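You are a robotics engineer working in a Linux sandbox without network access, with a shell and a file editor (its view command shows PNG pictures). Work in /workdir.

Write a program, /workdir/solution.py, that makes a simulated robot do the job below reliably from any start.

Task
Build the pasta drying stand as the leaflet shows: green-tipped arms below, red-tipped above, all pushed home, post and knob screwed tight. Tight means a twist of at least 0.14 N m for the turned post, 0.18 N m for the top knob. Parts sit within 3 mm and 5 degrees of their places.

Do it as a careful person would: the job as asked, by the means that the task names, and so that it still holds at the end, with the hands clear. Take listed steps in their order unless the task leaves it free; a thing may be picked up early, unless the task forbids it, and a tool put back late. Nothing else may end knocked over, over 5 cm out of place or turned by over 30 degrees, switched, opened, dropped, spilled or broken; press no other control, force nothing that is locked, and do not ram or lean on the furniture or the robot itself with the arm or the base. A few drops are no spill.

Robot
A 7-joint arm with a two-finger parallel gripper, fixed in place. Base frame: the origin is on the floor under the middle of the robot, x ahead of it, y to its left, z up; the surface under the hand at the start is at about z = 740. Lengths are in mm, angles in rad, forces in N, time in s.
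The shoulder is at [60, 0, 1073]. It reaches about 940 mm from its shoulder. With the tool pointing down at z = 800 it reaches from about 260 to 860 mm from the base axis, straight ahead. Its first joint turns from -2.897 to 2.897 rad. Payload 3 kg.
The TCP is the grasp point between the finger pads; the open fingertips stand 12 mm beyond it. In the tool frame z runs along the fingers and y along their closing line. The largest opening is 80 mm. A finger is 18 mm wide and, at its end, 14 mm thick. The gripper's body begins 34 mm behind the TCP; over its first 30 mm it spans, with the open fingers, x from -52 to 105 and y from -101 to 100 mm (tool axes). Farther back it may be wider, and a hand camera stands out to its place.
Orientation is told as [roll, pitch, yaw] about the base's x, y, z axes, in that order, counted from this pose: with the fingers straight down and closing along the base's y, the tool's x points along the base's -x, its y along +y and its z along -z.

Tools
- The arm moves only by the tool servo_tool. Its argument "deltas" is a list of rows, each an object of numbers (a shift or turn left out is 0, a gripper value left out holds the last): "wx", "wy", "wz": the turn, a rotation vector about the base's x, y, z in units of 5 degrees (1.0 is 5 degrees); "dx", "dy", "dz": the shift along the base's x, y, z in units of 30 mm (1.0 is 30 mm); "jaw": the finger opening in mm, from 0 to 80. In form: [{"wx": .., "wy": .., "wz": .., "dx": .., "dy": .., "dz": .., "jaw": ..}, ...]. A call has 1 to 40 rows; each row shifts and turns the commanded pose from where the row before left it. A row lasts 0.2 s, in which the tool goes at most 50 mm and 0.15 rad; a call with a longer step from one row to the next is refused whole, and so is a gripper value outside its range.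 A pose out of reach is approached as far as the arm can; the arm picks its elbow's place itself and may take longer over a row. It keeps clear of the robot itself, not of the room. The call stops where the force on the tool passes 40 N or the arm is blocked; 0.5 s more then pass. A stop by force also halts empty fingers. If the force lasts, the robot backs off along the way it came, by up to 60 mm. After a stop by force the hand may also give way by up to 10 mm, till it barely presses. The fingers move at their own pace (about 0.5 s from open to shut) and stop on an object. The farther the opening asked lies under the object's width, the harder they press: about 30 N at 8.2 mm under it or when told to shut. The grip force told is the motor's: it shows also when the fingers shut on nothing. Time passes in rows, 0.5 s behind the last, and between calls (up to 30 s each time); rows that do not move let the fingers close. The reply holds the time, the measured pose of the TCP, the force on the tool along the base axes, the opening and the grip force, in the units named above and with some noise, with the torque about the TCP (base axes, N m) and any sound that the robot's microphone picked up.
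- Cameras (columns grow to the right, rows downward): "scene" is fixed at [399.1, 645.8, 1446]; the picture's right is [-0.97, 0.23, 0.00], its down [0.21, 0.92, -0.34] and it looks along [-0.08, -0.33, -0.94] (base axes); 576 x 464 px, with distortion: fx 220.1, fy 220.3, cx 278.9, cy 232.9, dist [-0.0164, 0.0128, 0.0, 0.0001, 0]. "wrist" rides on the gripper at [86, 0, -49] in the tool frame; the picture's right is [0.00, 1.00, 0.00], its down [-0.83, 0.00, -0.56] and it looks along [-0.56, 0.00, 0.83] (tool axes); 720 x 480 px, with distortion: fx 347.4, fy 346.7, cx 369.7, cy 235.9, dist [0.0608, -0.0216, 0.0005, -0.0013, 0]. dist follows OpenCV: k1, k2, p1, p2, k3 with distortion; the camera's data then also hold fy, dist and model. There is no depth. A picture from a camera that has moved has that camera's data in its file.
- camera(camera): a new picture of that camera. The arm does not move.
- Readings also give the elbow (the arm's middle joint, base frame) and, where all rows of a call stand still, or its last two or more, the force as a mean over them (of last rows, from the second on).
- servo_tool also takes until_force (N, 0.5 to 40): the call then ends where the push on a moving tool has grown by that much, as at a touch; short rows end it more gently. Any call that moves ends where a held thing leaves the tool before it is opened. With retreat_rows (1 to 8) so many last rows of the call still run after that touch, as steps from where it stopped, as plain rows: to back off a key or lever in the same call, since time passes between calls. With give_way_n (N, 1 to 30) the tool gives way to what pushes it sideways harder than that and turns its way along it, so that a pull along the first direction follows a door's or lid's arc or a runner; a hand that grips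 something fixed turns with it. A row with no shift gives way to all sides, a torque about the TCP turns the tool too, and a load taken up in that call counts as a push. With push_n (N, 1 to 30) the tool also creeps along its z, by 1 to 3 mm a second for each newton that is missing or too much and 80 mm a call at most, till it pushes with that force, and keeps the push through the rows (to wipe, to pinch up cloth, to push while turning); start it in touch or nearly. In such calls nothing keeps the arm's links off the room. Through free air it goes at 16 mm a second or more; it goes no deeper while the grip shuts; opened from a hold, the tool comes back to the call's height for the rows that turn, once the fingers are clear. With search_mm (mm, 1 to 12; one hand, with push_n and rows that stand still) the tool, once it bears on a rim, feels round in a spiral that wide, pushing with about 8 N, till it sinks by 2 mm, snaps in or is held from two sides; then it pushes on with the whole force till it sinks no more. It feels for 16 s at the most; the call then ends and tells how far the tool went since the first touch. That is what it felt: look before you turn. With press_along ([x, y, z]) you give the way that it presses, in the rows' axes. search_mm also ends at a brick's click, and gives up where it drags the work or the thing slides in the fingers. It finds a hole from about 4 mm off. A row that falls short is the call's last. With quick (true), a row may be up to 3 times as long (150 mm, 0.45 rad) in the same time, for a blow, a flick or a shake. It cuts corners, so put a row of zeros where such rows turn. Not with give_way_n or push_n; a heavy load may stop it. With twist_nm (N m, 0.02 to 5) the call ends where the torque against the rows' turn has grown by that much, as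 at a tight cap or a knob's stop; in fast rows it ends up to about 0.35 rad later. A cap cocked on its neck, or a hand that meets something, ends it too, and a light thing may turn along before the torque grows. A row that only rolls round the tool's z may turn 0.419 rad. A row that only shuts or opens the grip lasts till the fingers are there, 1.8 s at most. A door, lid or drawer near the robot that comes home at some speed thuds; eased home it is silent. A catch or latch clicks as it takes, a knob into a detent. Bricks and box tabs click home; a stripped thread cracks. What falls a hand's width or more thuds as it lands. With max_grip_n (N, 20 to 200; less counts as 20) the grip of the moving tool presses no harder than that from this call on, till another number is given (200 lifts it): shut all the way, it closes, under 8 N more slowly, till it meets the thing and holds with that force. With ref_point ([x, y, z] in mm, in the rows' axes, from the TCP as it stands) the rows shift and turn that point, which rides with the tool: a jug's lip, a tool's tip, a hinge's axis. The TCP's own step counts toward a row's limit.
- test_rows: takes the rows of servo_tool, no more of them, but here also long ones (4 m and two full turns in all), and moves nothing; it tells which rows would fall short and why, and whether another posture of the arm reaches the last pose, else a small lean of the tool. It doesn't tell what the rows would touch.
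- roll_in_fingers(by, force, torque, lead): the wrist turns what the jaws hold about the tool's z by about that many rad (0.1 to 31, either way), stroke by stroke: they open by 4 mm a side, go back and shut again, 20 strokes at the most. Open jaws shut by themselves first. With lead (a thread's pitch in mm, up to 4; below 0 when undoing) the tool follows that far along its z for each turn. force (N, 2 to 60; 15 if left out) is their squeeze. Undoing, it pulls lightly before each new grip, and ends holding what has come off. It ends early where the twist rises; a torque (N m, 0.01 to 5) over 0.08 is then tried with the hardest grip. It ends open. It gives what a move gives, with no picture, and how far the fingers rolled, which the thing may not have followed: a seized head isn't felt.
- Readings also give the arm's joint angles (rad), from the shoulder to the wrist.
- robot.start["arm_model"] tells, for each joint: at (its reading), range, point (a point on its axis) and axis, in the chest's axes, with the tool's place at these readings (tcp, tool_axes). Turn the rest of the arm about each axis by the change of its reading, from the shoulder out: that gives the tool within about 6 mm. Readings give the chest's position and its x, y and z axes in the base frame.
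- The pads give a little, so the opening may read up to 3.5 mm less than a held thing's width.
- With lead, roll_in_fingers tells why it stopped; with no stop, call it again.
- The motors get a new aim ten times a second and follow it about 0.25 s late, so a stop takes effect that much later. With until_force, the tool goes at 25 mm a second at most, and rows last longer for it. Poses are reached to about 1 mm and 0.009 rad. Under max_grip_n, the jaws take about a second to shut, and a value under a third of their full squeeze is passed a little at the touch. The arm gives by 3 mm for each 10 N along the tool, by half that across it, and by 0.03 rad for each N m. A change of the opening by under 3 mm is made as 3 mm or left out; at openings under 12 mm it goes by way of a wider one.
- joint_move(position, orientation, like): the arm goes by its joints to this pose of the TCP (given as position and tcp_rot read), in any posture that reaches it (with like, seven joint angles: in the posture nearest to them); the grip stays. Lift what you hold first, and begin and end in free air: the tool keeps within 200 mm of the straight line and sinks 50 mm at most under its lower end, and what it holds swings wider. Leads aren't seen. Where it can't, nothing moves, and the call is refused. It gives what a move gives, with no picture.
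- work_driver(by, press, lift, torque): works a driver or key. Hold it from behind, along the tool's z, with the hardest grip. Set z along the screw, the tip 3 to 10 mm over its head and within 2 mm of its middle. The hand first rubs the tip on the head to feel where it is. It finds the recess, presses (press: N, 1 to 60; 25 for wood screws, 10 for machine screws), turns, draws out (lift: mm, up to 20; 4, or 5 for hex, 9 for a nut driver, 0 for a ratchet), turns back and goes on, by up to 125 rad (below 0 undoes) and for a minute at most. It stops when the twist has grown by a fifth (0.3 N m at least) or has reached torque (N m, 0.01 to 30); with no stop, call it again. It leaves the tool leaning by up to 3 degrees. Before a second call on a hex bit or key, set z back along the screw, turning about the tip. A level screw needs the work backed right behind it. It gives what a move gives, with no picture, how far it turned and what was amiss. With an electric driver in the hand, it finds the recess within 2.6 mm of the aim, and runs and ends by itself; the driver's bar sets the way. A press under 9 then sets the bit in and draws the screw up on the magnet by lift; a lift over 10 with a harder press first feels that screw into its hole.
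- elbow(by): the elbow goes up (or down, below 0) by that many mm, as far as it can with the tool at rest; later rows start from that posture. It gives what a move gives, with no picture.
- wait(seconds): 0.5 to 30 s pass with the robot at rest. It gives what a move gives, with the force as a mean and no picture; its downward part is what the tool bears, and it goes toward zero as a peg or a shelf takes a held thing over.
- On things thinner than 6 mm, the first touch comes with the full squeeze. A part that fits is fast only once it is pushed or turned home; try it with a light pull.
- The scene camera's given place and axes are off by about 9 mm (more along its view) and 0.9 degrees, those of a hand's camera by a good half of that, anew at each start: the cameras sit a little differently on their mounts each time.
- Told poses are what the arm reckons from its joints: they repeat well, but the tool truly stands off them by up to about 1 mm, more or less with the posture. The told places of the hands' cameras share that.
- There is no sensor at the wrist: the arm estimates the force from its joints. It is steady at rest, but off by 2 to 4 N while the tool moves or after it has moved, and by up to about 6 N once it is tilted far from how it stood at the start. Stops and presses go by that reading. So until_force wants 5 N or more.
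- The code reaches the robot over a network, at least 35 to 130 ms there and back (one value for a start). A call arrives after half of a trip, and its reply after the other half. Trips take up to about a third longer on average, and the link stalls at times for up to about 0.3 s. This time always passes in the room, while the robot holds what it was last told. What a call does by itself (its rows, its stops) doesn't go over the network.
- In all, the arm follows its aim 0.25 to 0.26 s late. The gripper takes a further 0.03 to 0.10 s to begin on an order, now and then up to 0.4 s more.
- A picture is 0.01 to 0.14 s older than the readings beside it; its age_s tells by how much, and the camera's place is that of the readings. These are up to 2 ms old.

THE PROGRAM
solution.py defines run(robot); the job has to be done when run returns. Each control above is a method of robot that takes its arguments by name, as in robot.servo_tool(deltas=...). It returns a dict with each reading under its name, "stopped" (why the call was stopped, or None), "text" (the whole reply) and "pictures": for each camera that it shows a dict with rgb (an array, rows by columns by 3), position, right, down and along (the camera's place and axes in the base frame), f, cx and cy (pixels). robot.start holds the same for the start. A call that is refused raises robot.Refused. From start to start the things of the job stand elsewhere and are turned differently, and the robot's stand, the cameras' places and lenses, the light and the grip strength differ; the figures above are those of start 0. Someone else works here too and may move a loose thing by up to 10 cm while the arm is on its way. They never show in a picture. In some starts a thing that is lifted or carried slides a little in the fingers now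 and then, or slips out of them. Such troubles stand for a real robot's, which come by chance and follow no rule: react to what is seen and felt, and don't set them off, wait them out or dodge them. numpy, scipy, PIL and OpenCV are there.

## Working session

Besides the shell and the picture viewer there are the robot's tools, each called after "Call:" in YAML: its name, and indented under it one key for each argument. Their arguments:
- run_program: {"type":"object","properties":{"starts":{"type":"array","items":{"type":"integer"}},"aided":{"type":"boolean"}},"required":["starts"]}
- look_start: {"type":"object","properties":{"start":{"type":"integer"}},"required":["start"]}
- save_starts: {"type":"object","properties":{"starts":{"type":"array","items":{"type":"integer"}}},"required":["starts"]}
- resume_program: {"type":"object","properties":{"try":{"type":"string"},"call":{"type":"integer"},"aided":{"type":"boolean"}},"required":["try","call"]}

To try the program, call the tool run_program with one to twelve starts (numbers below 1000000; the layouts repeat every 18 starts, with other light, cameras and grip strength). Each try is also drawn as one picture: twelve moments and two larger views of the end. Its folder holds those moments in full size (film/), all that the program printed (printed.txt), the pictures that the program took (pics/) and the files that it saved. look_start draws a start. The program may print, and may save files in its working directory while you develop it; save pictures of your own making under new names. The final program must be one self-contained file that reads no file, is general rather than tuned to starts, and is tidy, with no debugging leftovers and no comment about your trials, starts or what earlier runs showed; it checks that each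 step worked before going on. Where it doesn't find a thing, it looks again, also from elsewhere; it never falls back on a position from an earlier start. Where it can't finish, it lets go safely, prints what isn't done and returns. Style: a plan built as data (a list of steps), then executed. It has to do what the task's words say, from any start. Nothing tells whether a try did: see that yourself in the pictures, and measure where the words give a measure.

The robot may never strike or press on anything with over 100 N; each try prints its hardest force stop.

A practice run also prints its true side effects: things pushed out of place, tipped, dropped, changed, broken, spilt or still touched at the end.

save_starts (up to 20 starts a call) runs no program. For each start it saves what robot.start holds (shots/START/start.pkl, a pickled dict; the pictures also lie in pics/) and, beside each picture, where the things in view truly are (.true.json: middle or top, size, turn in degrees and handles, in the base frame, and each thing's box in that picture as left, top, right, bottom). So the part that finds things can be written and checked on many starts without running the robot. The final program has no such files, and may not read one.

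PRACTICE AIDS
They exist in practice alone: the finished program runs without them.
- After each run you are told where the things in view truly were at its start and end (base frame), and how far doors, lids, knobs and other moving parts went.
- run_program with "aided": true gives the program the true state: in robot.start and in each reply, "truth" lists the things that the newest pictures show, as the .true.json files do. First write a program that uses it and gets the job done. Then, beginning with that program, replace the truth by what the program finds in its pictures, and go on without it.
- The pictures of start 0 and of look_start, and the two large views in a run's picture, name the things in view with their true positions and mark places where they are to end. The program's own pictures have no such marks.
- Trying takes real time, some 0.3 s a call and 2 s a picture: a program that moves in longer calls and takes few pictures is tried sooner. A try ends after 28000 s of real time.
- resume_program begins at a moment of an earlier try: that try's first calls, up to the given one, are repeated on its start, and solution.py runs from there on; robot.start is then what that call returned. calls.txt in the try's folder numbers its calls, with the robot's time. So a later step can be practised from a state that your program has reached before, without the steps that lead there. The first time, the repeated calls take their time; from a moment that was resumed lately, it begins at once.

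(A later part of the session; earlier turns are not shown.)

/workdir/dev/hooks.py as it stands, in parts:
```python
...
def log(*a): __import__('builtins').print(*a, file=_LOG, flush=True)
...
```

```bash
cd /workdir
cat > dev/lg.sh <<'EOF'
#!/bin/bash
# lg.sh run [from-regex] [lines]: compact log
awk -v pat="${2:-.}" '$0~pat{p=1} p' /workdir/runs/$1*/log.txt | sed -E "s/'//g; s/servo_tool //; s/, /,/g; s/ \[\]//g; s/stopped in row/row/; s/: the (force on the tool|torque grew).*//; s/\{by[^}]*\}//; s/\.0([],) ])/\1/g; s/-tipped arm//; s/: /:/g; s/^ +/ /" | cut -c1-${W:-170} | head -${3:-60}
EOF
chmod +x dev/lg.sh; dev/lg.sh 027_start3 . 125
```

```text
== find the parts #0 t 0.0
 sweep [(70,0.51),(101,0.32),(38,0.55),(7,0.37)]
 calib {white:0.91} [1.3,-4.2,2.2] [-0.1,0.4,0.1] white [185,176,168]
 survey:foot [-0.1,-0.4,0]; post [0.1,-1.1,0] yaw 0.3; gree [0.4,-1.7,0] yaw -0.2; gree [-0.4,-2,0] yaw -0.0; gree [-0.1,-1.3,0] yaw -0.2; gree [0.7,-1.9,0] yaw -0.3; red
== stand the post on the foots stud #21 t 26.2
 locate #23 post {steel:0.83,wood:0.97} moved [0.6,-0.1,0] err [0.7,-1.1,0] yaw 0.3 tilt 90.0/90
 #25 {until_force:12} p [417.2,667.3,784.2] F [-0.8,1.3,0.3] T [0,-0.12,-0.03] gap 55.1 row 10
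!! #27 Setback in stand the post on the foots stud:the fingers met something
 sweep [(61,0.53),(93,0.35),(29,0.45)]
 calib {white:0.91} [1.4,-4.3,2.2] [-0.1,0.4,0.1] white [188,179,171]
 survey:foot [-0.1,-0.2,0]; post [-0.5,-0.3,0] yaw 90.0; gree [0.4,-2.1,0] yaw -0.4; gree [1,-2.6,0] yaw -0.3; gree [-0.1,-1.6,0] yaw -0.3; gree [-0.6,-2.1,0] yaw -0.0; r
 locate #48 post {steel:0.88,wood:0.98} moved [0.6,-0.5,0] err [0.1,-0.8,0] yaw 89.9 tilt 90.0/90
 hold #58 {steel:0.79,wood:0.83} end [-99.8,-0,-0.5] seen [-99.9,-0.3,-1] pitch -0.5 err [-0.2,-0.8,-0.5] yaw 90 tilt 90.4/90 gap 27.0
 hold #65 {steel:0.98,wood:0.83} end [-99.8,-0,-0.5] seen [-99.9,-0.3,-0.9] pitch -0.5 err [1.3,-1,1.9] tilt 0.3/0 gap 27.0
 #69 {until_force:6} p [235.4,553.2,868] F [4.2,2.3,1.6] T [0.11,0.31,0.06] gap 27 row 2
 stand 3 {white:0.96,steel:0.66,wood:1.0} [235.8,552.5] err [-0.2,-0.5,-0.5] tilt 0.0/0
 inspect  [(foot,-33),( hub,169),(post,-64),(knob,55)]
 top post {steel:0.71,wood:1.0} over seat 4.3 err [-0.2,-0.5,-0.5] tilt 0.0/0
== screw the post down by its pin #79 t 118.8
 foot #81 {white:0.99} shift [0.2,0.1] err [0,-0.4,0] tilt 0.0/0 F [0.4,0.1,0.4]
 #87 roll_in_fingers  p [235.5,553.1,952.8] F [-1.1,0.1,0.2] T [0.13,-0.04,-0.11] gap 17.9 [rolled:10.001] 
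 #88 roll_in_fingers  p [235.4,553,950.1] F [0.7,0.3,0.4] T [0.12,0.11,-0.14] gap 17.9 [rolled:10.001] 
 #89 roll_in_fingers  p [234.9,552.9,948.9] F [-0.1,1.9,0.2] T [-0.17,0.05,-0.02] gap 17.9 [rolled:4.887] the twist at the wrist rose to the torqu
 stand 3 {white:0.96,steel:0.64,wood:0.99} [236,551.6] err [0,-0.4,-0.5] tilt 0.0/0
 inspect  [(foot,-34),( hub,169),(post,-44),(knob,55)]
 top post {steel:0.72,wood:0.99} over seat -0.5 err [0,-0.4,-0.5] tilt 0.0/0
== tighten the post #97 t 258.1
 foot #102 {white:0.99} shift [4.1,0.1] err [4.2,-0.3,0] tilt 0.0/0 F [6.3,0.1,2.6]
 #110 {twist_nm:0.22} p [235.7,551.8,862.5] F [6,1.2,3] T [0.14,0.3,-0.06] gap 27.3 row 5
 #115 {twist_nm:0.22} p [235.9,551,861.7] F [4.4,-3.6,4.6] T [0.1,0.5,0.3] gap 27 row 3
 #120 {twist_nm:0.22} p [237.1,552.1,861.5] F [5.8,1.3,2.6] T [0.22,0.42,-0.02] gap 27 row 3
 stand 3 {white:0.97,steel:0.69,wood:0.99} [235.4,551.6] err [0.4,-0.4,-0.5] tilt 0.0/0
 inspect  [(foot,-33),( hub,169),(post,-63),(knob,55)]
== slide the hub onto the pin #131 t 301.2
 locate #133 hub {dark:0.95} moved [0.2,0.1,0] err [-0.1,-0.5,0] yaw 0.3 tilt 0.0/0
 hold #141 {dark:1.0} end [0.2,-0,37.6] seen [0.1,-0.5,38.5] pitch 0.2 err [-0.2,-0.2,-1] yaw 0.2 tilt 0.4/0 gap 57.7
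 hold #147 {dark:0.92} end [0.2,-0,37.6] seen [0,-0.5,38.5] pitch 0.1 err [0.6,0.1,-1.5] yaw 0.1 tilt 0.2/0 gap 57.7
 foot #147 {white:0.88} shift [-0,-0.1] err [0.4,-0.5,0] tilt 0.0/0 F [0.6,0.7,0.2]
 #156 {until_force:6} p [235.7,552.1,944.8] F [0.2,0.7,2.2] T [-0.16,0.07,0.18] gap 57.7 row 5
 stand 3 {white:0.97,steel:0.49,dark:0.9,wood:0.97} [235.6,551.4] err [-0.4,-0.6,0] yaw 1.2 tilt 0.0/0
 inspect [3.8,4.1,4.2] [(foot,-33),( hub,-168),(post,-63),(knob,55)]
 top hub {dark:0.91} over seat -0.4 err [-0.4,-0.6,0] yaw 1.2 tilt 0.0/0
== set the knob on the pin #166 t 347.8
 locate #168 knob {wood:0.84} moved [-0.1,0.3,0] err [-0.4,-0.8,0] tilt 0.0/0
 x seen_hold #173 {wood:0.29}
!! #174 Setback in set the knob on the pin:the knob does not sit in the fingers as it should
 sweep [(81,0.38),(49,0.66),(18,0.42)]
 stand 3 {white:0.93,steel:0.38,dark:0.93,wood:0.97} [235.5,551.6] err [-0.5,-0.4,0] yaw 0 tilt 0.0/0
 inspect [4.8,4.6,4.4] [(foot,-33),( hub,-168),(post,-63),(knob,72)]
 survey:foot [0.5,-0.4,0]; gree [-0.8,-1.6,0] yaw 0.2; gree [0.3,-0.6,0] yaw 0.3; gree [-0.4,-0.4,0] yaw 0.2; gree [-0.1,-0.3,0] yaw 0.1; red- [-0.6,-1.2,0] yaw 0.2; red-
 hold #190 {wood:0.8} end [-0.1,-0,20.2] seen [0.9,-0.5,19.8] pitch -1 err [1.9,-0.6,0.1] tilt 1.0/0 gap 30.9
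 foot #190 {white:0.8} shift [-0,-0.2] err [0.4,-0.6,0] tilt 0.0/0 F [0.3,0.8,0.3]
 #199 {until_force:6} p [235.7,552.1,990.8] F [1.1,1.3,1.5] T [-0.09,0.18,-0.03] gap 30.7 row 5
 stand 3 {white:0.97,dark:0.88,wood:0.87} [235.6,551.6] err [0.6,-0.4,0] yaw 0.3 tilt 0.0/0
 inspect [3.9,3.7,4.2] [(foot,-33),( hub,-168),(post,-63),(knob,86)]
 top knob {wood:0.92} over seat 7 err [0.6,-0.4,0] tilt 0.0/0
== screw the knob down #209 t 405.0
 foot #211 {white:1.0} shift [-0.2,0] err [0.4,-0.4,0] tilt 0.0/0 F [1.4,1.5,0.4]
 #219 roll_in_fingers  p [235.1,552,990] F [0.5,1.4,0.4] T [-0.03,0.14,0.04] gap 47.8 [rolled:10.001] 
 #220 roll_in_fingers  p [234.7,552.3,987.5] F [0.6,-0.1,0.5] T [0.05,0.12,-0.1] gap 47.8 [rolled:10.001] 
 #221 roll_in_fingers  p [235.1,552,985.7] F [0.8,0.6,1.5] T [0.09,0.18,0.02] gap 47.8 [rolled:10.001] 
 #222 roll_in_fingers  p [235,552,984.4] F [0.3,1.2,0.8] T [-0.16,0.15,-0.01] gap 48.1 [rolled:7.505] the twist at the wrist rose to the torqu
 stand 3 {white:0.96,dark:0.95,wood:0.88} [235.8,551.6] err [0.8,-0.4,0] yaw 2.2 tilt 0.0/0
 inspect [4,4.2,4.1] [(foot,-33),( hub,-161),(post,-55),(knob,80)]
 top knob {wood:0.8} over seat -0.3 err [0.8,-0.4,0] tilt 0.0/0
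== tighten the knob #230 t 610.4
 foot #232 {white:0.82} shift [-0.2,-0.5] err [0.6,-0.8,0] tilt 0.0/0 F [0.3,1.8,-0.5]
 #240 {twist_nm:0.22} p [236,552.1,982.6] F [1,1.1,1.4] T [-0.11,0.12,0.01] gap 31.2 row 2
 #245 {twist_nm:0.22} p [236,551.8,982.3] F [-0.6,0.3,0.2] T [0.06,-0.13,-0.13] gap 31.2 row 7
 #250 {twist_nm:0.22} p [235.9,551.7,982.1] F [0.5,1.6,0.7] T [0.01,0.14,-0.02] gap 30.9 row 2
 stand 3 {white:0.97,dark:0.87,wood:0.9} [235.7,551.5] err [-0.3,-0.5,0] yaw -44.1 tilt 0.0/0
 inspect [3.9,3.7,4] [(foot,-33),( hub,-169),(post,-64),(knob,70)]
== make room round the stand #260 t 651.1
== push green 1 home #260 t 651.1
 locate #263 green {wood:0.98,green:0.96} moved [0.4,0.6,0] err [-0.3,-1,0] yaw 0 tilt 90.0/90
 hold #273 {wood:0.94,green:0.97} end [-86.4,0,0.2] seen [-85.8,-0.6,-2] pitch -1 err [0.6,-0.1,0.5] yaw 0.1 tilt 90.9/90 gap 10.9
 hold #280 {wood:0.84,green:0.98} end [-86.4,0,0.2] seen [-85.9,-0.5,-0.9] pitch -0.7 err [0.8,-0.4,0] yaw -0.3 tilt 90.6/90 gap 10.9
 foot #280 {white:0.94} shift [-0,-0.4] err [0.6,-0.9,0] tilt 0.0/0 F [0.1,0.2,1.4]
 foot #285 {white:0.94} shift [0.1,0.4] err [-0.3,-0.6,0] tilt 0.0/0 F [0.7,-4.3,1.6]
 arm_gap 12.5
 stand 1 {white:0.98,dark:0.81,wood:0.88} [235,551.9] err [0,-1.1,0] yaw 0.5 tilt 0.0/0
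 gauge #292 {wood:0.96,green:0.98} gap -0.5 err [-0.3,-0.7,-0] yaw -0.3 tilt 90.0/90 true gap -0.0
== push green 2 home #292 t 702.2
 locate #295 green {wood:0.98,green:0.97} moved [0.3,0.2,0] err [-0.1,-0.2,0] yaw 0.1 tilt 90.0/90
 hold #305 {wood:0.86,green:0.98} end [-86.2,0,0.8] seen [-85.9,-0.2,-0.1] pitch -0.5 err [-0.5,-0.7,0.3] yaw 0.1 tilt 90.4/90 gap 10.9
 hold #312 {wood:0.83,green:0.98} end [-86.2,0,0.8] seen [-86,-0.5,-1.2] pitch -1.2 err [-0.3,-0.4,0.8] yaw -0.5 tilt 91.1/90 gap 10.9
 foot #312 {white:0.81} shift [0.2,0.5] err [0.2,-0.6,0] tilt 0.0/0 F [0.3,0.6,0.3]
 foot #317 {white:0.78} shift [-0.4,-0.3] err [-0.2,-0.9,0] tilt 0.0/0 F [-1.9,0.7,0.4]
 arm_gap 9.9
 stand 1 {white:0.62,dark:0.92,wood:0.9} [234.7,552.6] err [-0.3,-0.4,0] yaw 2.5 tilt 0.0/0
 gauge #324 {wood:0.96,green:1.0} gap -0.7 err [-0.8,-0.4,-0.7] yaw 0.1 tilt 91.1/91 true gap -0.2
== push green 3 home #324 t 750.1
 locate #326 green {wood:0.98,green:0.98} moved [0.1,-0,0] err [-0,-0.4,0] yaw 0 tilt 90.0/90
 hold #332 {wood:0.91,green:0.97} end [-85.8,0,-0.2] seen [-85.4,-0.4,-1.4] pitch -0.5 err [0.1,0.1,0] yaw 0.1 tilt 90.5/90 gap 10.9
 hold #339 {wood:0.89,green:0.98} end [-85.8,0,-0.2] seen [-85.4,-0.4,-0.9] pitch -0.4 err [0.2,-0.5,0.6] yaw 0.5 tilt 90.3/90 gap 10.9
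 foot #339 {white:0.97} shift [0.5,-0.5] err [0.2,-0.9,0] tilt 0.0/0 F [-0.2,-0.3,1.8]
 foot #348 {white:0.96} shift [0.4,-1] err [0.6,-0.9,0] tilt 0.0/0 F [-1.1,2.6,-0.2]
 arm_gap 11.1
 stand 1 {white:0.97,dark:0.93,wood:0.92} [235.6,551.2] err [0.6,-0.8,0] yaw -1.5 tilt 0.0/0
 gauge #355 {wood:0.96,green:0.98} gap -0.4 err [0.3,-0.5,0.9] yaw 0.1 tilt 90.7/91 true gap -0.6
== push green 4 home #355 t 799.1
 locate #357 green {wood:0.98,green:0.98} moved [0.2,0,0] err [0.5,-0.6,0] yaw 0 tilt 90.0/90
 hold #367 {wood:0.79,green:0.94} end [-85.6,-0,0.2] seen [-85.6,-0.8,-3] pitch -1.4 err [-0,-0.2,1] yaw 0.3 tilt 91.4/90 gap 10.9
 hold #375 {wood:0.85,green:0.95} end [-85.6,-0.8,-3] seen [-85.6,-0.5,-1.4] pitch 0.7 err [-0.1,-0.3,0.7] yaw 0.6 tilt 89.5/89 gap 10.9
 foot #375 {white:0.61} shift [-0.4,-0] err [0.2,-0.9,0] tilt 0.0/0 F [-0.8,1.2,1.4]
 foot #384 {white:0.62} shift [-0.1,-0.3] err [0.1,-1.1,0] tilt 0.0/0 F [-1,0.5,2]
 arm_gap 11.0
 stand 1 {white:0.72,dark:0.92,wood:0.89} [235.9,550.5] err [-0.1,-1.5,0] yaw -0.5 tilt 0.0/0
 gauge #391 {wood:0.94,green:1.0} gap -0 err [0.4,-1.2,-1.2] yaw -0.2 tilt 90.8/91 true gap -0.2
== push red 1 home #391 t 854.7
 locate #394 red-t {red:0.95,wood:0.95} moved [0.6,1.3,0] err [-0,0.1,0] yaw 0 tilt 90.0/90
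 hold #403 {red:0.95,wood:0.77} end [-82.2,0,0.2] seen [-80.8,-0.3,1.8] pitch 0.8 err [0.7,0.3,-0.5] yaw 0.3 tilt 89.1/90 gap 10.9
 hold #410 {red:0.98,wood:0.56} end [-82.2,0,0.2] seen [-81.4,-0.3,0.8] pitch 0.1 err [-0.4,-0.6,-0.5] yaw -0.2 tilt 90.1/90 gap 10.9
 foot #410 {white:0.96} shift [0.2,0.4] err [0.1,-1.1,0] tilt 0.0/0 F [-0.8,0.4,1.1]
 foot #419 {white:0.98} shift [-0.1,-0.3] err [-0,-1.3,0] tilt 0.0/0 F [-0.8,1.4,0.4]
 arm_gap 11.5
 stand 1 {white:0.94,dark:0.94,wood:0.87} [235.9,550.6] err [0.9,-1.4,0] yaw -2 tilt 0.0/0
 gauge #426 {red:1.0} gap 0.2 err [0.6,-0.4,-0.1] yaw 0.2 tilt 91.9/92 true gap -0.6
== push red 2 home #426 t 911.1
 locate #429 red-t {red:0.94,wood:0.96} moved [0.5,1.2,0] err [-0.3,-0.8,0] yaw 0.1 tilt 90.0/90
 hold #439 {red:0.96,wood:0.9} end [-81.8,0,0.1] seen [-80,-0.3,2] pitch 1 err [0.8,0.7,-0.7] yaw -0 tilt 89.0/90 gap 10.9
 hold #446 {red:0.98,wood:0.8} end [-81.8,0,0.1] seen [-80.5,-0.3,1.2] pitch 0.4 err [-0.1,-1.4,-1.2] yaw 0.3 tilt 89.5/90 gap 10.9
 foot #446 {white:0.98} shift [-0.6,-0.1] err [0.3,-1.5,0] tilt 0.0/0 F [-0.2,0.7,0.7]
 foot #454 {white:0.47} shift [-3.7,-5] err [-3.5,-6.6,0] tilt 0.0/0 F [-0.6,0.1,0.6]
 arm_gap 3.4
```

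View /workdir/runs/027_start3/film.png

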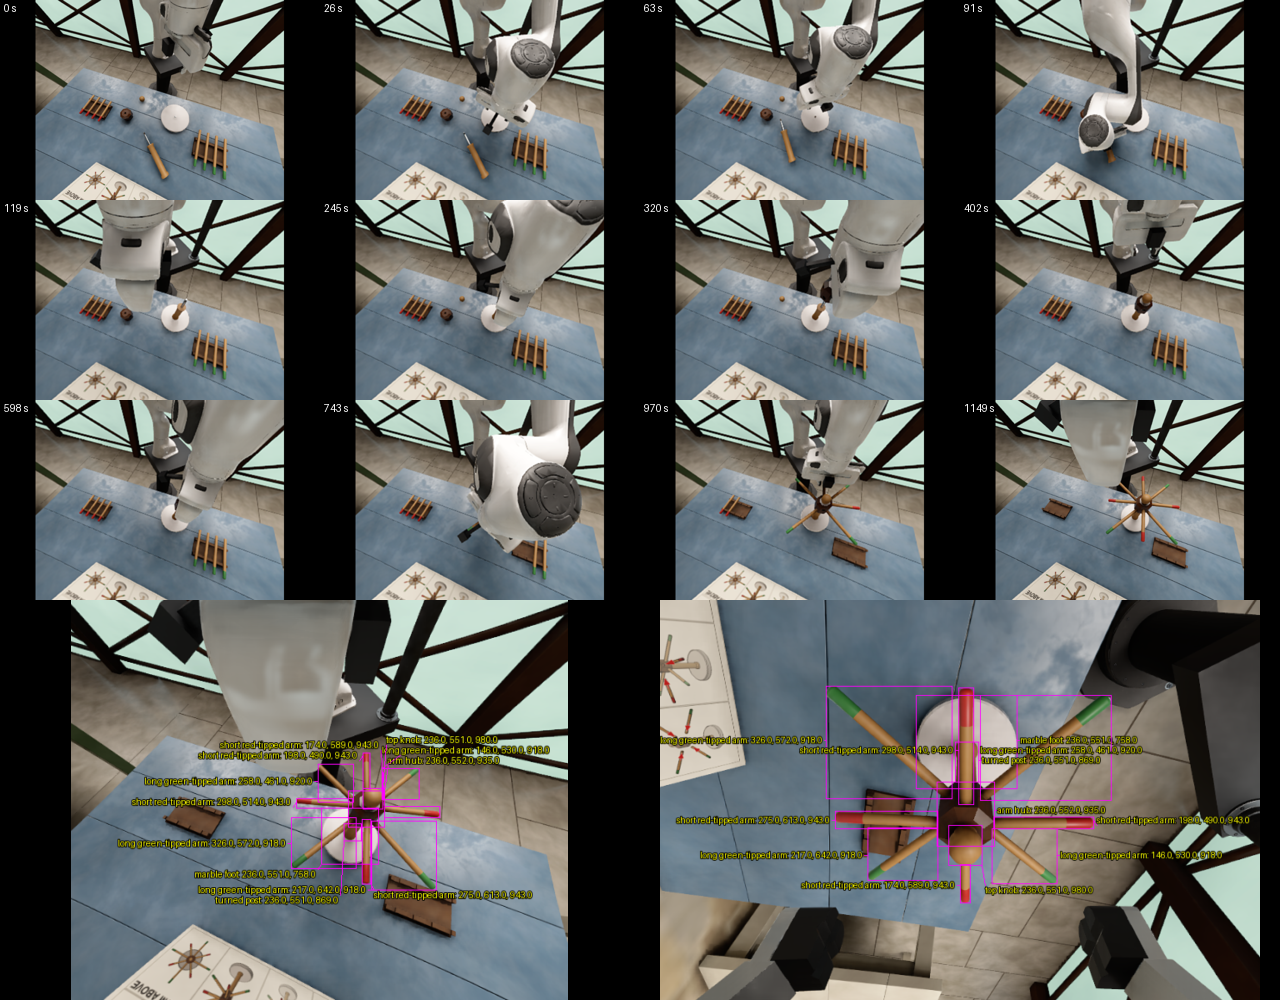

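```bash
cd /workdir && wc -l src/* && cat src/a_base.py src/b_parts.py
```

```text
   92 src/a_base.py
  111 src/b_parts.py
  302 src/c_vision.py
  284 src/d_motion.py
  209 src/e_scene.py
  397 src/f_job.py
 1395 total
"""Builds the pasta drying stand: post, hub, knob, four green-tipped and four red-tipped arms.

Lengths are in mm, angles in rad.  A pose is a 4 x 4 matrix, in the base frame unless said
otherwise.  A part's frame has its origin at its lower (or plain) end and its z along its axis.
"""
import itertools
import re
import warnings
from contextlib import contextmanager
from dataclasses import dataclass

import cv2
import numpy as np
from numpy.linalg import inv, norm
from scipy.spatial import ConvexHull
from scipy.spatial.transform import Rotation


class Setback(Exception):
    """A step did not work out, and may be tried again."""


# ---------------------------------------------------------------------------------- geometry

X, Y, Z = np.eye(3)
DEG = np.pi / 180


def unit(v):
    return np.asarray(v, float) / norm(v, axis=-1, keepdims=True)


def heading(angle):
    return np.array([np.cos(angle), np.sin(angle), 0.0])


def bearing(v):
    return np.arctan2(v[1], v[0])


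def wrap(angle, period=2 * np.pi):
    return (angle + period / 2) % period - period / 2


def pose(position=(0, 0, 0), turn=(0, 0, 0)):
    result = np.eye(4)
    result[:3, :3] = cv2.Rodrigues(np.array(turn, float))[0]
    result[:3, 3] = position
    return result


def frame(position, x, z):
    """The pose whose z axis is z and whose x axis is as near to x as that allows."""
    z = unit(z)
    y = unit(np.cross(z, x))
    result = pose(position)
    result[:3, :3] = np.column_stack([np.cross(y, z), y, z])
    return result


def origin(place):
    return place[:3, 3]


def axis(place, index=2):
    return place[:3, index]


def apply(place, points):
    return np.asarray(points, float) @ place[:3, :3].T + place[:3, 3]


def about(point, turn):
    """The motion that turns things about a point."""
    return pose(point) @ pose(turn=turn) @ pose(-np.asarray(point, float))


def difference(start, end):
    """The shift and the turn that lead from one pose to another."""
    return origin(end) - origin(start), Rotation.from_matrix(end[:3, :3] @ start[:3, :3].T).as_rotvec()


def between(start, end, count):
    """So many poses in even steps from start (left out) to end."""
    shift, turn = difference(start, end)
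    return [pose(shift * s) @ about(origin(start), turn * s) @ start for s in np.arange(1, count + 1) / count]


def grid(*values):
    return np.array(list(itertools.product(*values)), float)


# ------------------------------------------------------------------------------------- parts

TABLE_Z = 740.0
FOOT_TOP, STUD_TOP = 22.0, 36.0                 # heights over the table
POST_WOOD, POST_LENGTH = 145.0, 213.0
HUB_HEIGHT, HUB_FLAT, HOLE_BOTTOM = 56.0, 29.0, 8.0
HOLE_HEIGHTS = 14.0, 38.0
RACK_HEIGHT = 24.0                              # of an arm's axis over the table
TIP_LENGTH = 29.5


class Piece:
    """A convex body of one material; without one, its outline is not looked for."""

    def __init__(self, material, points, is_round=False):
        self.material, self.points, self.is_round = material, points, is_round
        self.planes = np.unique(ConvexHull(points).equations.round(5), axis=0)
        self.low, self.high = points.min(axis=0), points.max(axis=0)

    def distance(self, points):
        """How far the points are from the box or cylinder round the piece."""
        offset, half = np.abs(points - (self.low + self.high) / 2), (self.high - self.low) / 2
        if self.is_round:
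            offset, half = np.stack([norm(offset[..., :2], axis=-1), offset[..., 2]], axis=-1), half[1:]
        outside = offset - half
        return norm(np.maximum(outside, 0), axis=-1) + np.minimum(outside.max(axis=-1), 0)

    def entry(self, eye, points):
        """Where the rays from the eye enter the piece: 1 is at their points, inf is a miss."""
        height = self.planes[:, :3] @ eye + self.planes[:, 3]
        slope = (points - eye) @ self.planes[:, :3].T
        reach = -height / np.where(np.abs(slope) < 1e-9, 1e-9, slope)
        near = np.where(slope <= -1e-9, reach, 0).max(axis=1)
        far = np.where(slope > -1e-9, reach, np.inf).min(axis=1)
        return np.where(near < far, near, np.inf)


def turned(material, profile, sides=36, phase=0.0):
    """A body round the z axis, from (radius, height) pairs."""
    angles = phase + np.arange(sides) * 2 * np.pi / sides
    return Piece(material, np.array([r * heading(a) + z * Z for r, z in profile for a in angles]), True)


@dataclass(eq=False)
class Part:
    name: str
    pieces: list
    width: float = 0.0      # where the fingers hold it

    @property
    def length(self):
        return max(piece.high[2] for piece in self.pieces)


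@dataclass(eq=False)
class Thing:
    part: Part
    place: np.ndarray

    def moved(self, motion):
        return Thing(self.part, motion @ self.place)

    @property
    def middle(self):
        return apply(self.place, Z * self.part.length / 2)

    def offset(self, place):
        """How far the thing's ends are from where they would be in another place."""
        ends = np.outer((0, self.part.length), Z)
        return norm(apply(place, ends) - apply(self.place, ends), axis=1).max()

    def distance(self, points):
        local = apply(inv(self.place), points)
        return np.min([piece.distance(local) for piece in self.part.pieces], axis=0)


def tipped_arm(colour, length):
    wood = turned("wood", [(3.9, 0), (5.9, 3), (5.9, length - TIP_LENGTH)])
    tip = turned(colour, [(5.9, length - TIP_LENGTH), (5.9, length - 3), (3.9, length)])
    return Part(f"{colour}-tipped arm", [wood, tip], 12)


CORNER = 1 / np.cos(np.pi / 8)
FOOT = Part("foot", [turned("white", [(80, 18), (76, FOOT_TOP)], 96), turned(None, [(79, 0), (79, 17)], 24)])
POST = Part("post", [turned("wood", [(17.8, 0), (17.8, 8), (13.9, 13)]),
                     turned("wood", [(13.9, 13), (13.9, POST_WOOD - 13)]),
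                     turned("wood", [(13.9, POST_WOOD - 13), (17.8, POST_WOOD - 6), (17.8, POST_WOOD)]),
                     turned("steel", [(5, POST_WOOD), (5, POST_LENGTH - 12), (4, POST_LENGTH)])], 28)
HUB = Part("hub", [turned("dark", [(HUB_FLAT * CORNER, 0), (HUB_FLAT * CORNER, 48), (18 * CORNER, HUB_HEIGHT)],
                          8, np.pi / 8)], 58)
KNOB = Part("knob", [turned("wood", [(12, 0), (12, 5)]),
                     turned("wood", [(12, 5), (14.8, 8), (16, 11), (16, 22), (14.6, 26), (10, 32), (3, 34)])], 32)
GREEN, RED = tipped_arm("green", 170), tipped_arm("red", 130)
LEAFLET_LEAN = 28 * DEG
LEAFLET = Part("leaflet", [Piece("white", grid((0, 1), (-210, 210), (0, 297)))])
RACK = Part("rack", [Piece("dark", grid((-55, 55), (-85, 85), (0, 28)))])

# The places of the parts in the stand, whose frame is the foot's with x along a low hole.
HUB_BASE = FOOT_TOP + POST_WOOD
SEAT = {FOOT: pose(), POST: pose(Z * FOOT_TOP), HUB: pose(Z * HUB_BASE), KNOB: pose(Z * (HUB_BASE + HUB_HEIGHT))}
HOLES = {part: [frame(heading(a) * HOLE_BOTTOM + Z * (HUB_BASE + height), Z, heading(a))
                for a in first + np.arange(4) * np.pi / 2]
         for part, height, first in zip((GREEN, RED), HOLE_HEIGHTS, (0, np.pi / 4))}


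def fingers(gap):
    """The two fingers, in the tool's frame."""
    outline = [(x, y, z) for x in (-10, 10) for y, z in ((0, 13), (15, 13), (17, -8), (32, -36), (0, -36))]
    return Part("fingers", [Piece("finger", (outline + Y * gap / 2) * (1, side, 1)) for side in (-1, 1)])
```

```bash
cd /workdir && cat src/c_vision.py
```

```text
# ------------------------------------------------------------------------------------- vision

def ramp(values, zero, one):
    return np.clip((values - zero) / (one - zero), 0, 1)


def sample(image, pixels):
    """The image at a two-dimensional array of (column, row) places."""
    return cv2.remap(image, pixels.astype(np.float32), None, cv2.INTER_LINEAR, borderMode=cv2.BORDER_REPLICATE)


def materials(rgb):
    """For each material, how much each pixel looks like it."""
    smooth = cv2.GaussianBlur(rgb, (0, 0), 0.8)
    red, green, blue = np.log(smooth + 8).transpose(2, 0, 1)
    tint, hue = np.hypot(red - green, green - blue), np.degrees(np.arctan2(green - blue, red - green))
    table = ramp(blue - red, 0.05, 0.16) * ramp(green - red, -0.05, 0.02)
    level = np.median(smooth[..., 1][table > 0.5]) if table.mean() > 0.02 else np.median(smooth[..., 1])
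    light = smooth[..., 1] / level
    maps = {"table": table,
            "white": ramp(tint, 0.15, 0.07) * (0.5 * ramp(light, 0.2, 0.5) + 0.5 * ramp(light, 1.0, 1.5)),
            "wood": ramp(tint, 0.18, 0.3) * ramp(hue + 6 * ramp(light, 0.3, 0.9), 50, 56) * ramp(hue, 95, 80),
            "red": ramp(tint, 0.4, 0.65) * ramp(np.abs(hue), 27, 18),
            "green": ramp(tint, 0.25, 0.45) * ramp(np.abs(hue - 132), 35, 22)}
    brown = ramp(red - blue, 0.02, 0.14) * ramp(light, 1.1, 0.7)
    maps["dark"] = np.maximum(brown, ramp(light, 0.2, 0.1)) * (1 - maps["wood"]) * (1 - maps["red"] * ramp(light, 0.1, 0.2)) * (1 - maps["green"])
    maps["steel"] = 1 - table
    return {name: values.astype(np.float32) for name, values in maps.items()}


def camera_place(picture):
    return frame(picture["position"], picture["right"], picture["along"])


class View:
    """One picture of the hand's camera."""

    def __init__(self, picture, eyes, tool, hand_things):
        self.eyes, self.tool, self.hand_things = eyes, tool, hand_things
        self.told = camera_place(picture)
        self.focal = np.array([picture["f"], picture.get("fy", picture["f"])])
        self.centre = np.array([picture["cx"], picture["cy"]])
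        self.distortion = picture.get("dist", np.zeros(5))
        self.rgb = picture["rgb"].astype(np.float32)
        self.maps = materials(self.rgb * eyes.balance)

    @property
    def camera(self):
        return self.told @ self.eyes.mount

    def pixels(self, local):
        """Where points, given in the camera's frame, show; far outside for those out of view."""
        flat = local[..., :2] / np.maximum(local[..., 2:], 1e-3)
        flat = flat / np.maximum(norm(flat, axis=-1, keepdims=True) / 1.6, 1)
        (x, y), square = np.moveaxis(flat, -1, 0), (flat ** 2).sum(axis=-1)
        k1, k2, p1, p2, k3 = self.distortion
        scale = 1 + square * (k1 + square * (k2 + square * k3)) + 2 * p1 * y + 2 * p2 * x
        return np.stack([x * scale + p2 * square, y * scale + p1 * square], axis=-1) * self.focal + self.centre

    def project(self, points):
        return self.pixels(apply(inv(self.camera), points))

    def shows(self, pixels, border=0):
        return ((pixels >= border) & (pixels <= np.array(self.rgb.shape[1::-1]) - 1 - border)).all(axis=-1)

    def cover(self, things):
        """The pixels that the things hide."""
        mask = np.zeros(self.rgb.shape[:2], np.uint8)
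        for thing in things:
            for piece in thing.part.pieces:
                hull = cv2.convexHull(self.project(apply(thing.place, piece.points)).astype(np.int32))
                cv2.fillConvexPoly(mask, hull, 1)
        return cv2.dilate(mask, np.ones((7, 7))).astype(np.float32)

    def outline(self, thing, piece, bodies):
        """Points on the piece's outline that nothing hides, and the outward normals in the picture."""
        camera = self.camera
        local = apply(inv(camera) @ thing.place, piece.points)
        local = local[local[:, 2] > 5]
        if len(local) < 4:
            return np.zeros((0, 3)), np.zeros((0, 2))
        flat = local[:, :2] / local[:, 2:]
        loop = cv2.convexHull(flat.astype(np.float32), returnPoints=False).ravel()
        loop = np.r_[loop, loop[0]]
        arc = np.r_[0, np.cumsum(norm(np.diff(flat[loop], axis=0), axis=1))] * self.focal[0]
        steps = np.arange(1, arc[-1] - 1, max(3, arc[-1] / 300))
        rays = np.column_stack([flat, 1 / local[:, 2]])[loop]
        here, ahead = (np.column_stack([np.interp(s, arc, values) for values in rays.T]) for s in (steps, steps + 0.5))
        here, ahead = (np.column_stack([r[:, :2], np.ones(len(r))]) / r[:, 2:] for r in (here, ahead))
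        keep = self.shows(self.pixels(here), 5)
        points, tangents = apply(camera, here[keep]), self.pixels(ahead[keep]) - self.pixels(here[keep])
        keep = np.ones(len(points), bool)
        for other, body in bodies:
            if body is not piece or other is not thing:
                back = inv(other.place)
                entry = body.entry(apply(back, origin(camera)), apply(back, points))
                keep &= entry > (1e6 if body.material in (piece.material, "finger") else 0.995)
        return points[keep], unit(tangents[keep])[:, ::-1] * (1, -1)

    def hole_evidence(self, hub):
        """Above 0 where the hub's low and high holes are as its pose says, below where they are swapped."""
        tone = np.log(cv2.GaussianBlur(self.rgb, (0, 0), 0.8).sum(axis=2) + 20)
        spot = np.vstack([np.c_[np.zeros(12), ring(radius, 12)] for radius in (1.5, 3.5, 5.5, 7.5)])
        evidence = 0.0
        for face in range(8):
            side = hub.place @ pose(turn=Z * face * np.pi / 4) @ pose(X * HUB_FLAT)
            facing = axis(side, 0) @ unit(origin(self.camera) - apply(side, Z * 26))
            pixels = np.array([self.project(apply(side, spot + Z * height)) for height in HOLE_HEIGHTS])
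            if facing > 0.15 and self.shows(pixels).all():
                low, high = sample(tone, pixels).std(axis=1) + 0.01
                evidence += facing * np.log(low / high) * (-1) ** face
        return evidence

    def edges(self, points, normals, material, reach):
        """How far along each normal the material ends, in pixels, and how clear that edge is.

        With a reach (mm) the edge is sought that far by colour; without, close by and exactly."""
        local = apply(inv(self.camera), points)
        spans = np.clip(max(reach, 0.7) * self.focal[0] / local[:, 2], 2.5, 60)[:, None]
        ticks = np.arange(-np.ceil(spans.max()) - 4, np.ceil(spans.max()) + 4.1, 0.5)
        places = self.pixels(local)[:, None] + ticks[:, None] * normals[:, None]
        likeness = cv2.blur(sample(self.maps[material], places), (5, 1))
        drop = likeness[:, :-12] - likeness[:, 12:]
        colours = cv2.GaussianBlur(sample(self.rgb, places), (5, 1), 1.0)
        slope = norm(colours[:, 7:-5] - colours[:, 5:-7], axis=2)
        ticks, rows = ticks[6:-6], np.arange(len(points))
        if material == "steel":
            drop = np.maximum(drop, 0.3)
        cue = slope if reach == 0 else drop * (1 + ramp(slope, 0, 40))
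        best = np.argmax(cue * (np.abs(ticks) <= spans) * (1 - 0.4 * (ticks / spans) ** 2), axis=1).clip(1, len(ticks) - 2)
        before, peak, after = (cue[rows, best + k] for k in (-1, 0, 1))
        offsets = ticks[best] + 0.5 * np.clip((after - before) / np.maximum(2 * (2 * peak - before - after), 1e-6), -0.5, 0.5)
        clarity = ramp(drop[rows, best], 0.05, 0.3) * ramp(slope[rows, best], 2, 10)
        return offsets, clarity * self.shows(places[rows, best + 6], 3)


@dataclass
class Fit:
    motion: np.ndarray      # takes the things from where they were thought to be to where they are
    support: dict           # by material: the share of the outline that lies on an edge
    seen: int               # how many outline points were in view

    @property
    def quality(self):
        return np.mean(list(self.support.values())) if self.support else 0.0


class Eyes:
    """Finds and measures things with the hand's camera, whose mount it also calibrates."""

    def __init__(self, robot, hand):
        self.robot, self.hand = robot, hand
        self.seat = inv(hand.place) @ camera_place(robot.start["pictures"]["wrist"])    # as told, on the tool
        self.mount = np.eye(4)      # from the told place to the true one
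        self.balance = np.ones(3, np.float32)

    def look(self):
        hand = self.hand
        picture = self.robot.camera(camera="wrist")["pictures"]["wrist"]
        tool = camera_place(picture) @ inv(self.seat)
        things = [Thing(fingers(hand.gap), tool)] + ([hand.held.moved(tool)] if hand.held else [])
        return View(picture, self, tool, things)

    def fit(self, views, things, basis, spread, reach=10.0, hiders=(), mount_spread=(0,) * 6):
        """Moves the things as one body till their outlines lie on the edges in the views.

        The spreads are the expected shifts and turns of the things, along the axes of basis, and
        of the camera on its mount; reach is how far the edges may be from where they are expected."""
        spread = np.r_[spread, mount_spread] * np.tile(np.repeat([1, DEG], 3), 2)
        state, mount = np.zeros(12), self.mount
        for share in (1, 1, 0.6, 0.35, 0.2, 0.1, 0, 0, 0):
            motion = basis @ pose(*(state * spread)[:6].reshape(2, 3)) @ inv(basis)
            rows, offsets, clarity, kinds = self.measure(views, [thing.moved(motion) for thing in things],
                                                         motion @ basis, reach * share, hiders)
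            if len(offsets) < 12:
                self.mount = mount
                return Fit(np.eye(4), {}, 0)
            rows, change = rows * spread, np.zeros(12)
            weight = clarity * min(1, 150 * len(views) / len(offsets))
            for width in (8, 4, 2, 1) if share else (2, 1, 1):
                misses = (offsets - rows @ change) / (width * (0.6 + reach * share / 5))
                weighted = rows.T * (weight / (1 + misses ** 2) ** 2)
                change = np.linalg.solve(weighted @ rows + np.eye(12), weighted @ offsets - state)
            state += change
            self.mount = mount @ pose(*(state * spread)[6:].reshape(2, 3))
        on_edge = clarity * ramp(np.abs(offsets - rows @ change), 2.0, 1.0)
        support = {kind: on_edge[kinds == kind].mean() for kind in set(kinds.tolist()) if (kinds == kind).sum() > 7}
        return Fit(basis @ pose(*(state * spread)[:6].reshape(2, 3)) @ inv(basis), support, len(offsets))

    def best_fit(self, views, guesses, reach, hiders=()):
        """Slides each guess over the table to its edges.  Gives the one that fits best, and how well."""
        results = []
        for guess in guesses:
            spin = 0 if guess.part in (FOOT, KNOB) else 10
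            fit = self.fit(views, [guess], pose(guess.middle), (reach, reach, 0, 0, 0, spin), reach, hiders)
            results.append((guess.moved(fit.motion), fit.quality))
        return max(results, key=lambda result: result[1])

    @staticmethod
    def measure(views, things, basis, reach, hiders):
        """For each outline point: how it moves with the things and the mount, and where its edge is."""
        found = [(np.zeros((0, 12)), [], [], [])]
        parts = [thing.part for thing in things]
        for view in views:
            around = things + list(hiders) + [thing for thing in view.hand_things if thing.part not in parts]
            bodies = [(thing, piece) for thing in around for piece in thing.part.pieces]
            for thing, piece in bodies[:sum(len(part.pieces) for part in parts)]:
                points, normals = view.outline(thing, piece, bodies) if piece.material else ([], [])
                if len(points):
                    local = apply(inv(view.camera), points)
                    pull = np.column_stack([((view.pixels(local + step / 100) - view.pixels(local)) * normals).sum(axis=1) * 100
                                            for step in np.eye(3)])
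                    turned_pull = pull @ view.camera[:3, :3].T @ basis[:3, :3]
                    rows = np.hstack([turned_pull, np.cross(apply(inv(basis), points), turned_pull),
                                      -pull, -np.cross(local, pull)])
                    offsets, clarity = view.edges(points, normals, piece.material, reach)
                    scale = np.minimum(local[:, 2] / 130, 1)        # close by, a pixel is finer than the model
                    found.append((rows * scale[:, None], offsets * scale, clarity, [piece.material] * len(points)))
        return [np.concatenate(column) for column in zip(*found)]


def ring(radius, count=16):
    return np.array([heading(a)[:2] * radius for a in np.arange(count) * 2 * np.pi / count])


def strip(first, last, *sides):
    return grid(np.linspace(first, last, 2 + int(abs(last - first) / 12)), sides)


class Chart:
    """The views joined into a map of the materials in a level plane."""

    CELL = 2.5

    def __init__(self, views, height, centre, radius, hiders=()):
        self.corner = centre[:2] - radius
        ticks = np.arange(0, 2 * radius, self.CELL)
        points = np.stack(np.broadcast_arrays(self.corner[0] + ticks, self.corner[1] + ticks[:, None], height), axis=-1)
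        self.maps, total = dict.fromkeys(views[0].maps, 0), 1e-9
        for view in views:
            pixels = view.project(points)
            steepness = np.abs(unit(points - origin(view.camera))[..., 2])
            weight = view.shows(pixels) * (1 - sample(view.cover([*view.hand_things, *hiders]), pixels)) * steepness ** 12
            self.maps = {name: values + weight * sample(view.maps[name], pixels) for name, values in self.maps.items()}
            total = total + weight
        self.maps = {name: (values / total).astype(np.float32) for name, values in self.maps.items()}

    def table(self):
        """The outline of the table top."""
        mask = cv2.morphologyEx((self.maps["table"] > 0.5).astype(np.uint8), cv2.MORPH_CLOSE, np.ones((5, 5)))
        mask = cv2.morphologyEx(mask, cv2.MORPH_OPEN, np.ones((9, 9)))
        patches = cv2.findContours(mask, cv2.RETR_EXTERNAL, cv2.CHAIN_APPROX_SIMPLE)[0]
        if not patches:
            raise Setback("the table is not in view")
        hull = cv2.convexHull(max(patches, key=cv2.contourArea))
        return (hull * self.CELL + self.corner).astype(np.float32)

    def matches(self, pattern, turns, table, count, apart):
        """The best places and turns for a pattern, a list of (material, present or not, points)."""
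        inside = np.zeros(self.maps["table"].shape, np.uint8)
        cv2.fillConvexPoly(inside, ((table - self.corner) / self.CELL).astype(np.int32), 1)
        seeds = np.argwhere((self.maps[pattern[0][0]] > 0.4) & (inside > 0))[:, ::-1]
        seeds = seeds[::1 + len(seeds) // 6000]
        if not len(seeds):
            return []
        scores = np.ones((len(turns), len(seeds)))
        for index, turn in enumerate(turns):
            for material, present, points in pattern:
                share = sample(self.maps[material], seeds[:, None] + points @ pose(turn=Z * turn)[:2, :2].T / self.CELL).mean(axis=1)
                scores[index] *= share if present else 1 - share
        best, turn, found = scores.max(axis=0), np.asarray(turns)[scores.argmax(axis=0)], []
        places = seeds * self.CELL + self.corner
        while len(found) < count and best.max() > 0.2:
            index = best.argmax()
            found.append((places[index], turn[index], best[index]))
            best = np.where(norm(places - places[index], axis=1) < apart, 0, best)
        return found


def arm_pattern(part):
    shaft = (-25, 25 - part.length)
    return [(part.pieces[1].material, True, strip(-8, 8, 0)), ("wood", True, strip(*shaft, 0)),
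            ("wood", False, strip(*shaft, -13, 13))]


# For each part: its pattern from above, the turns to try, and the poses it may have in the pattern.
ALL_ROUND = np.arange(0, 360, 4) * DEG
LOOKS = {
    LEAFLET: ([("white", True, strip(0, 10, *range(-195, 196, 30))), ("table", True, strip(-35, -22, *range(-195, 196, 30))),
               ("white", False, strip(-5, 10, -245, -230)), ("white", False, strip(-5, 10, 230, 245))],
              ALL_ROUND, [pose(-X * 10, Y * LEAFLET_LEAN)]),
    FOOT: ([("white", True, np.vstack([ring(30), ring(66)])), ("white", False, ring(94))], [0], [pose()]),
    POST: ([("wood", True, strip(-60, 60, -9, 0, 9)), ("wood", False, strip(-60, 60, -28, 28)),
            ("wood", False, grid((-92, 92), (-10, 10)))],
           ALL_ROUND, [frame(Z * 18 - way * POST_WOOD / 2, Z, way) for way in (X, -X)]),
    HUB: ([("dark", True, np.vstack([ring(12), ring(22)])), ("dark", False, ring(50)), ("wood", False, ring(22))],
          [0], [pose(turn=Z * turn * DEG) for turn in (0, 15, 30)]),
    KNOB: ([("wood", True, np.vstack([ring(4), ring(10)])), ("wood", False, ring(26))], [0], [pose()]),
    **{part: (arm_pattern(part), ALL_ROUND, [frame((TIP_LENGTH / 2 - part.length, 0, RACK_HEIGHT), Z, X)])
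       for part in (GREEN, RED)}}
```

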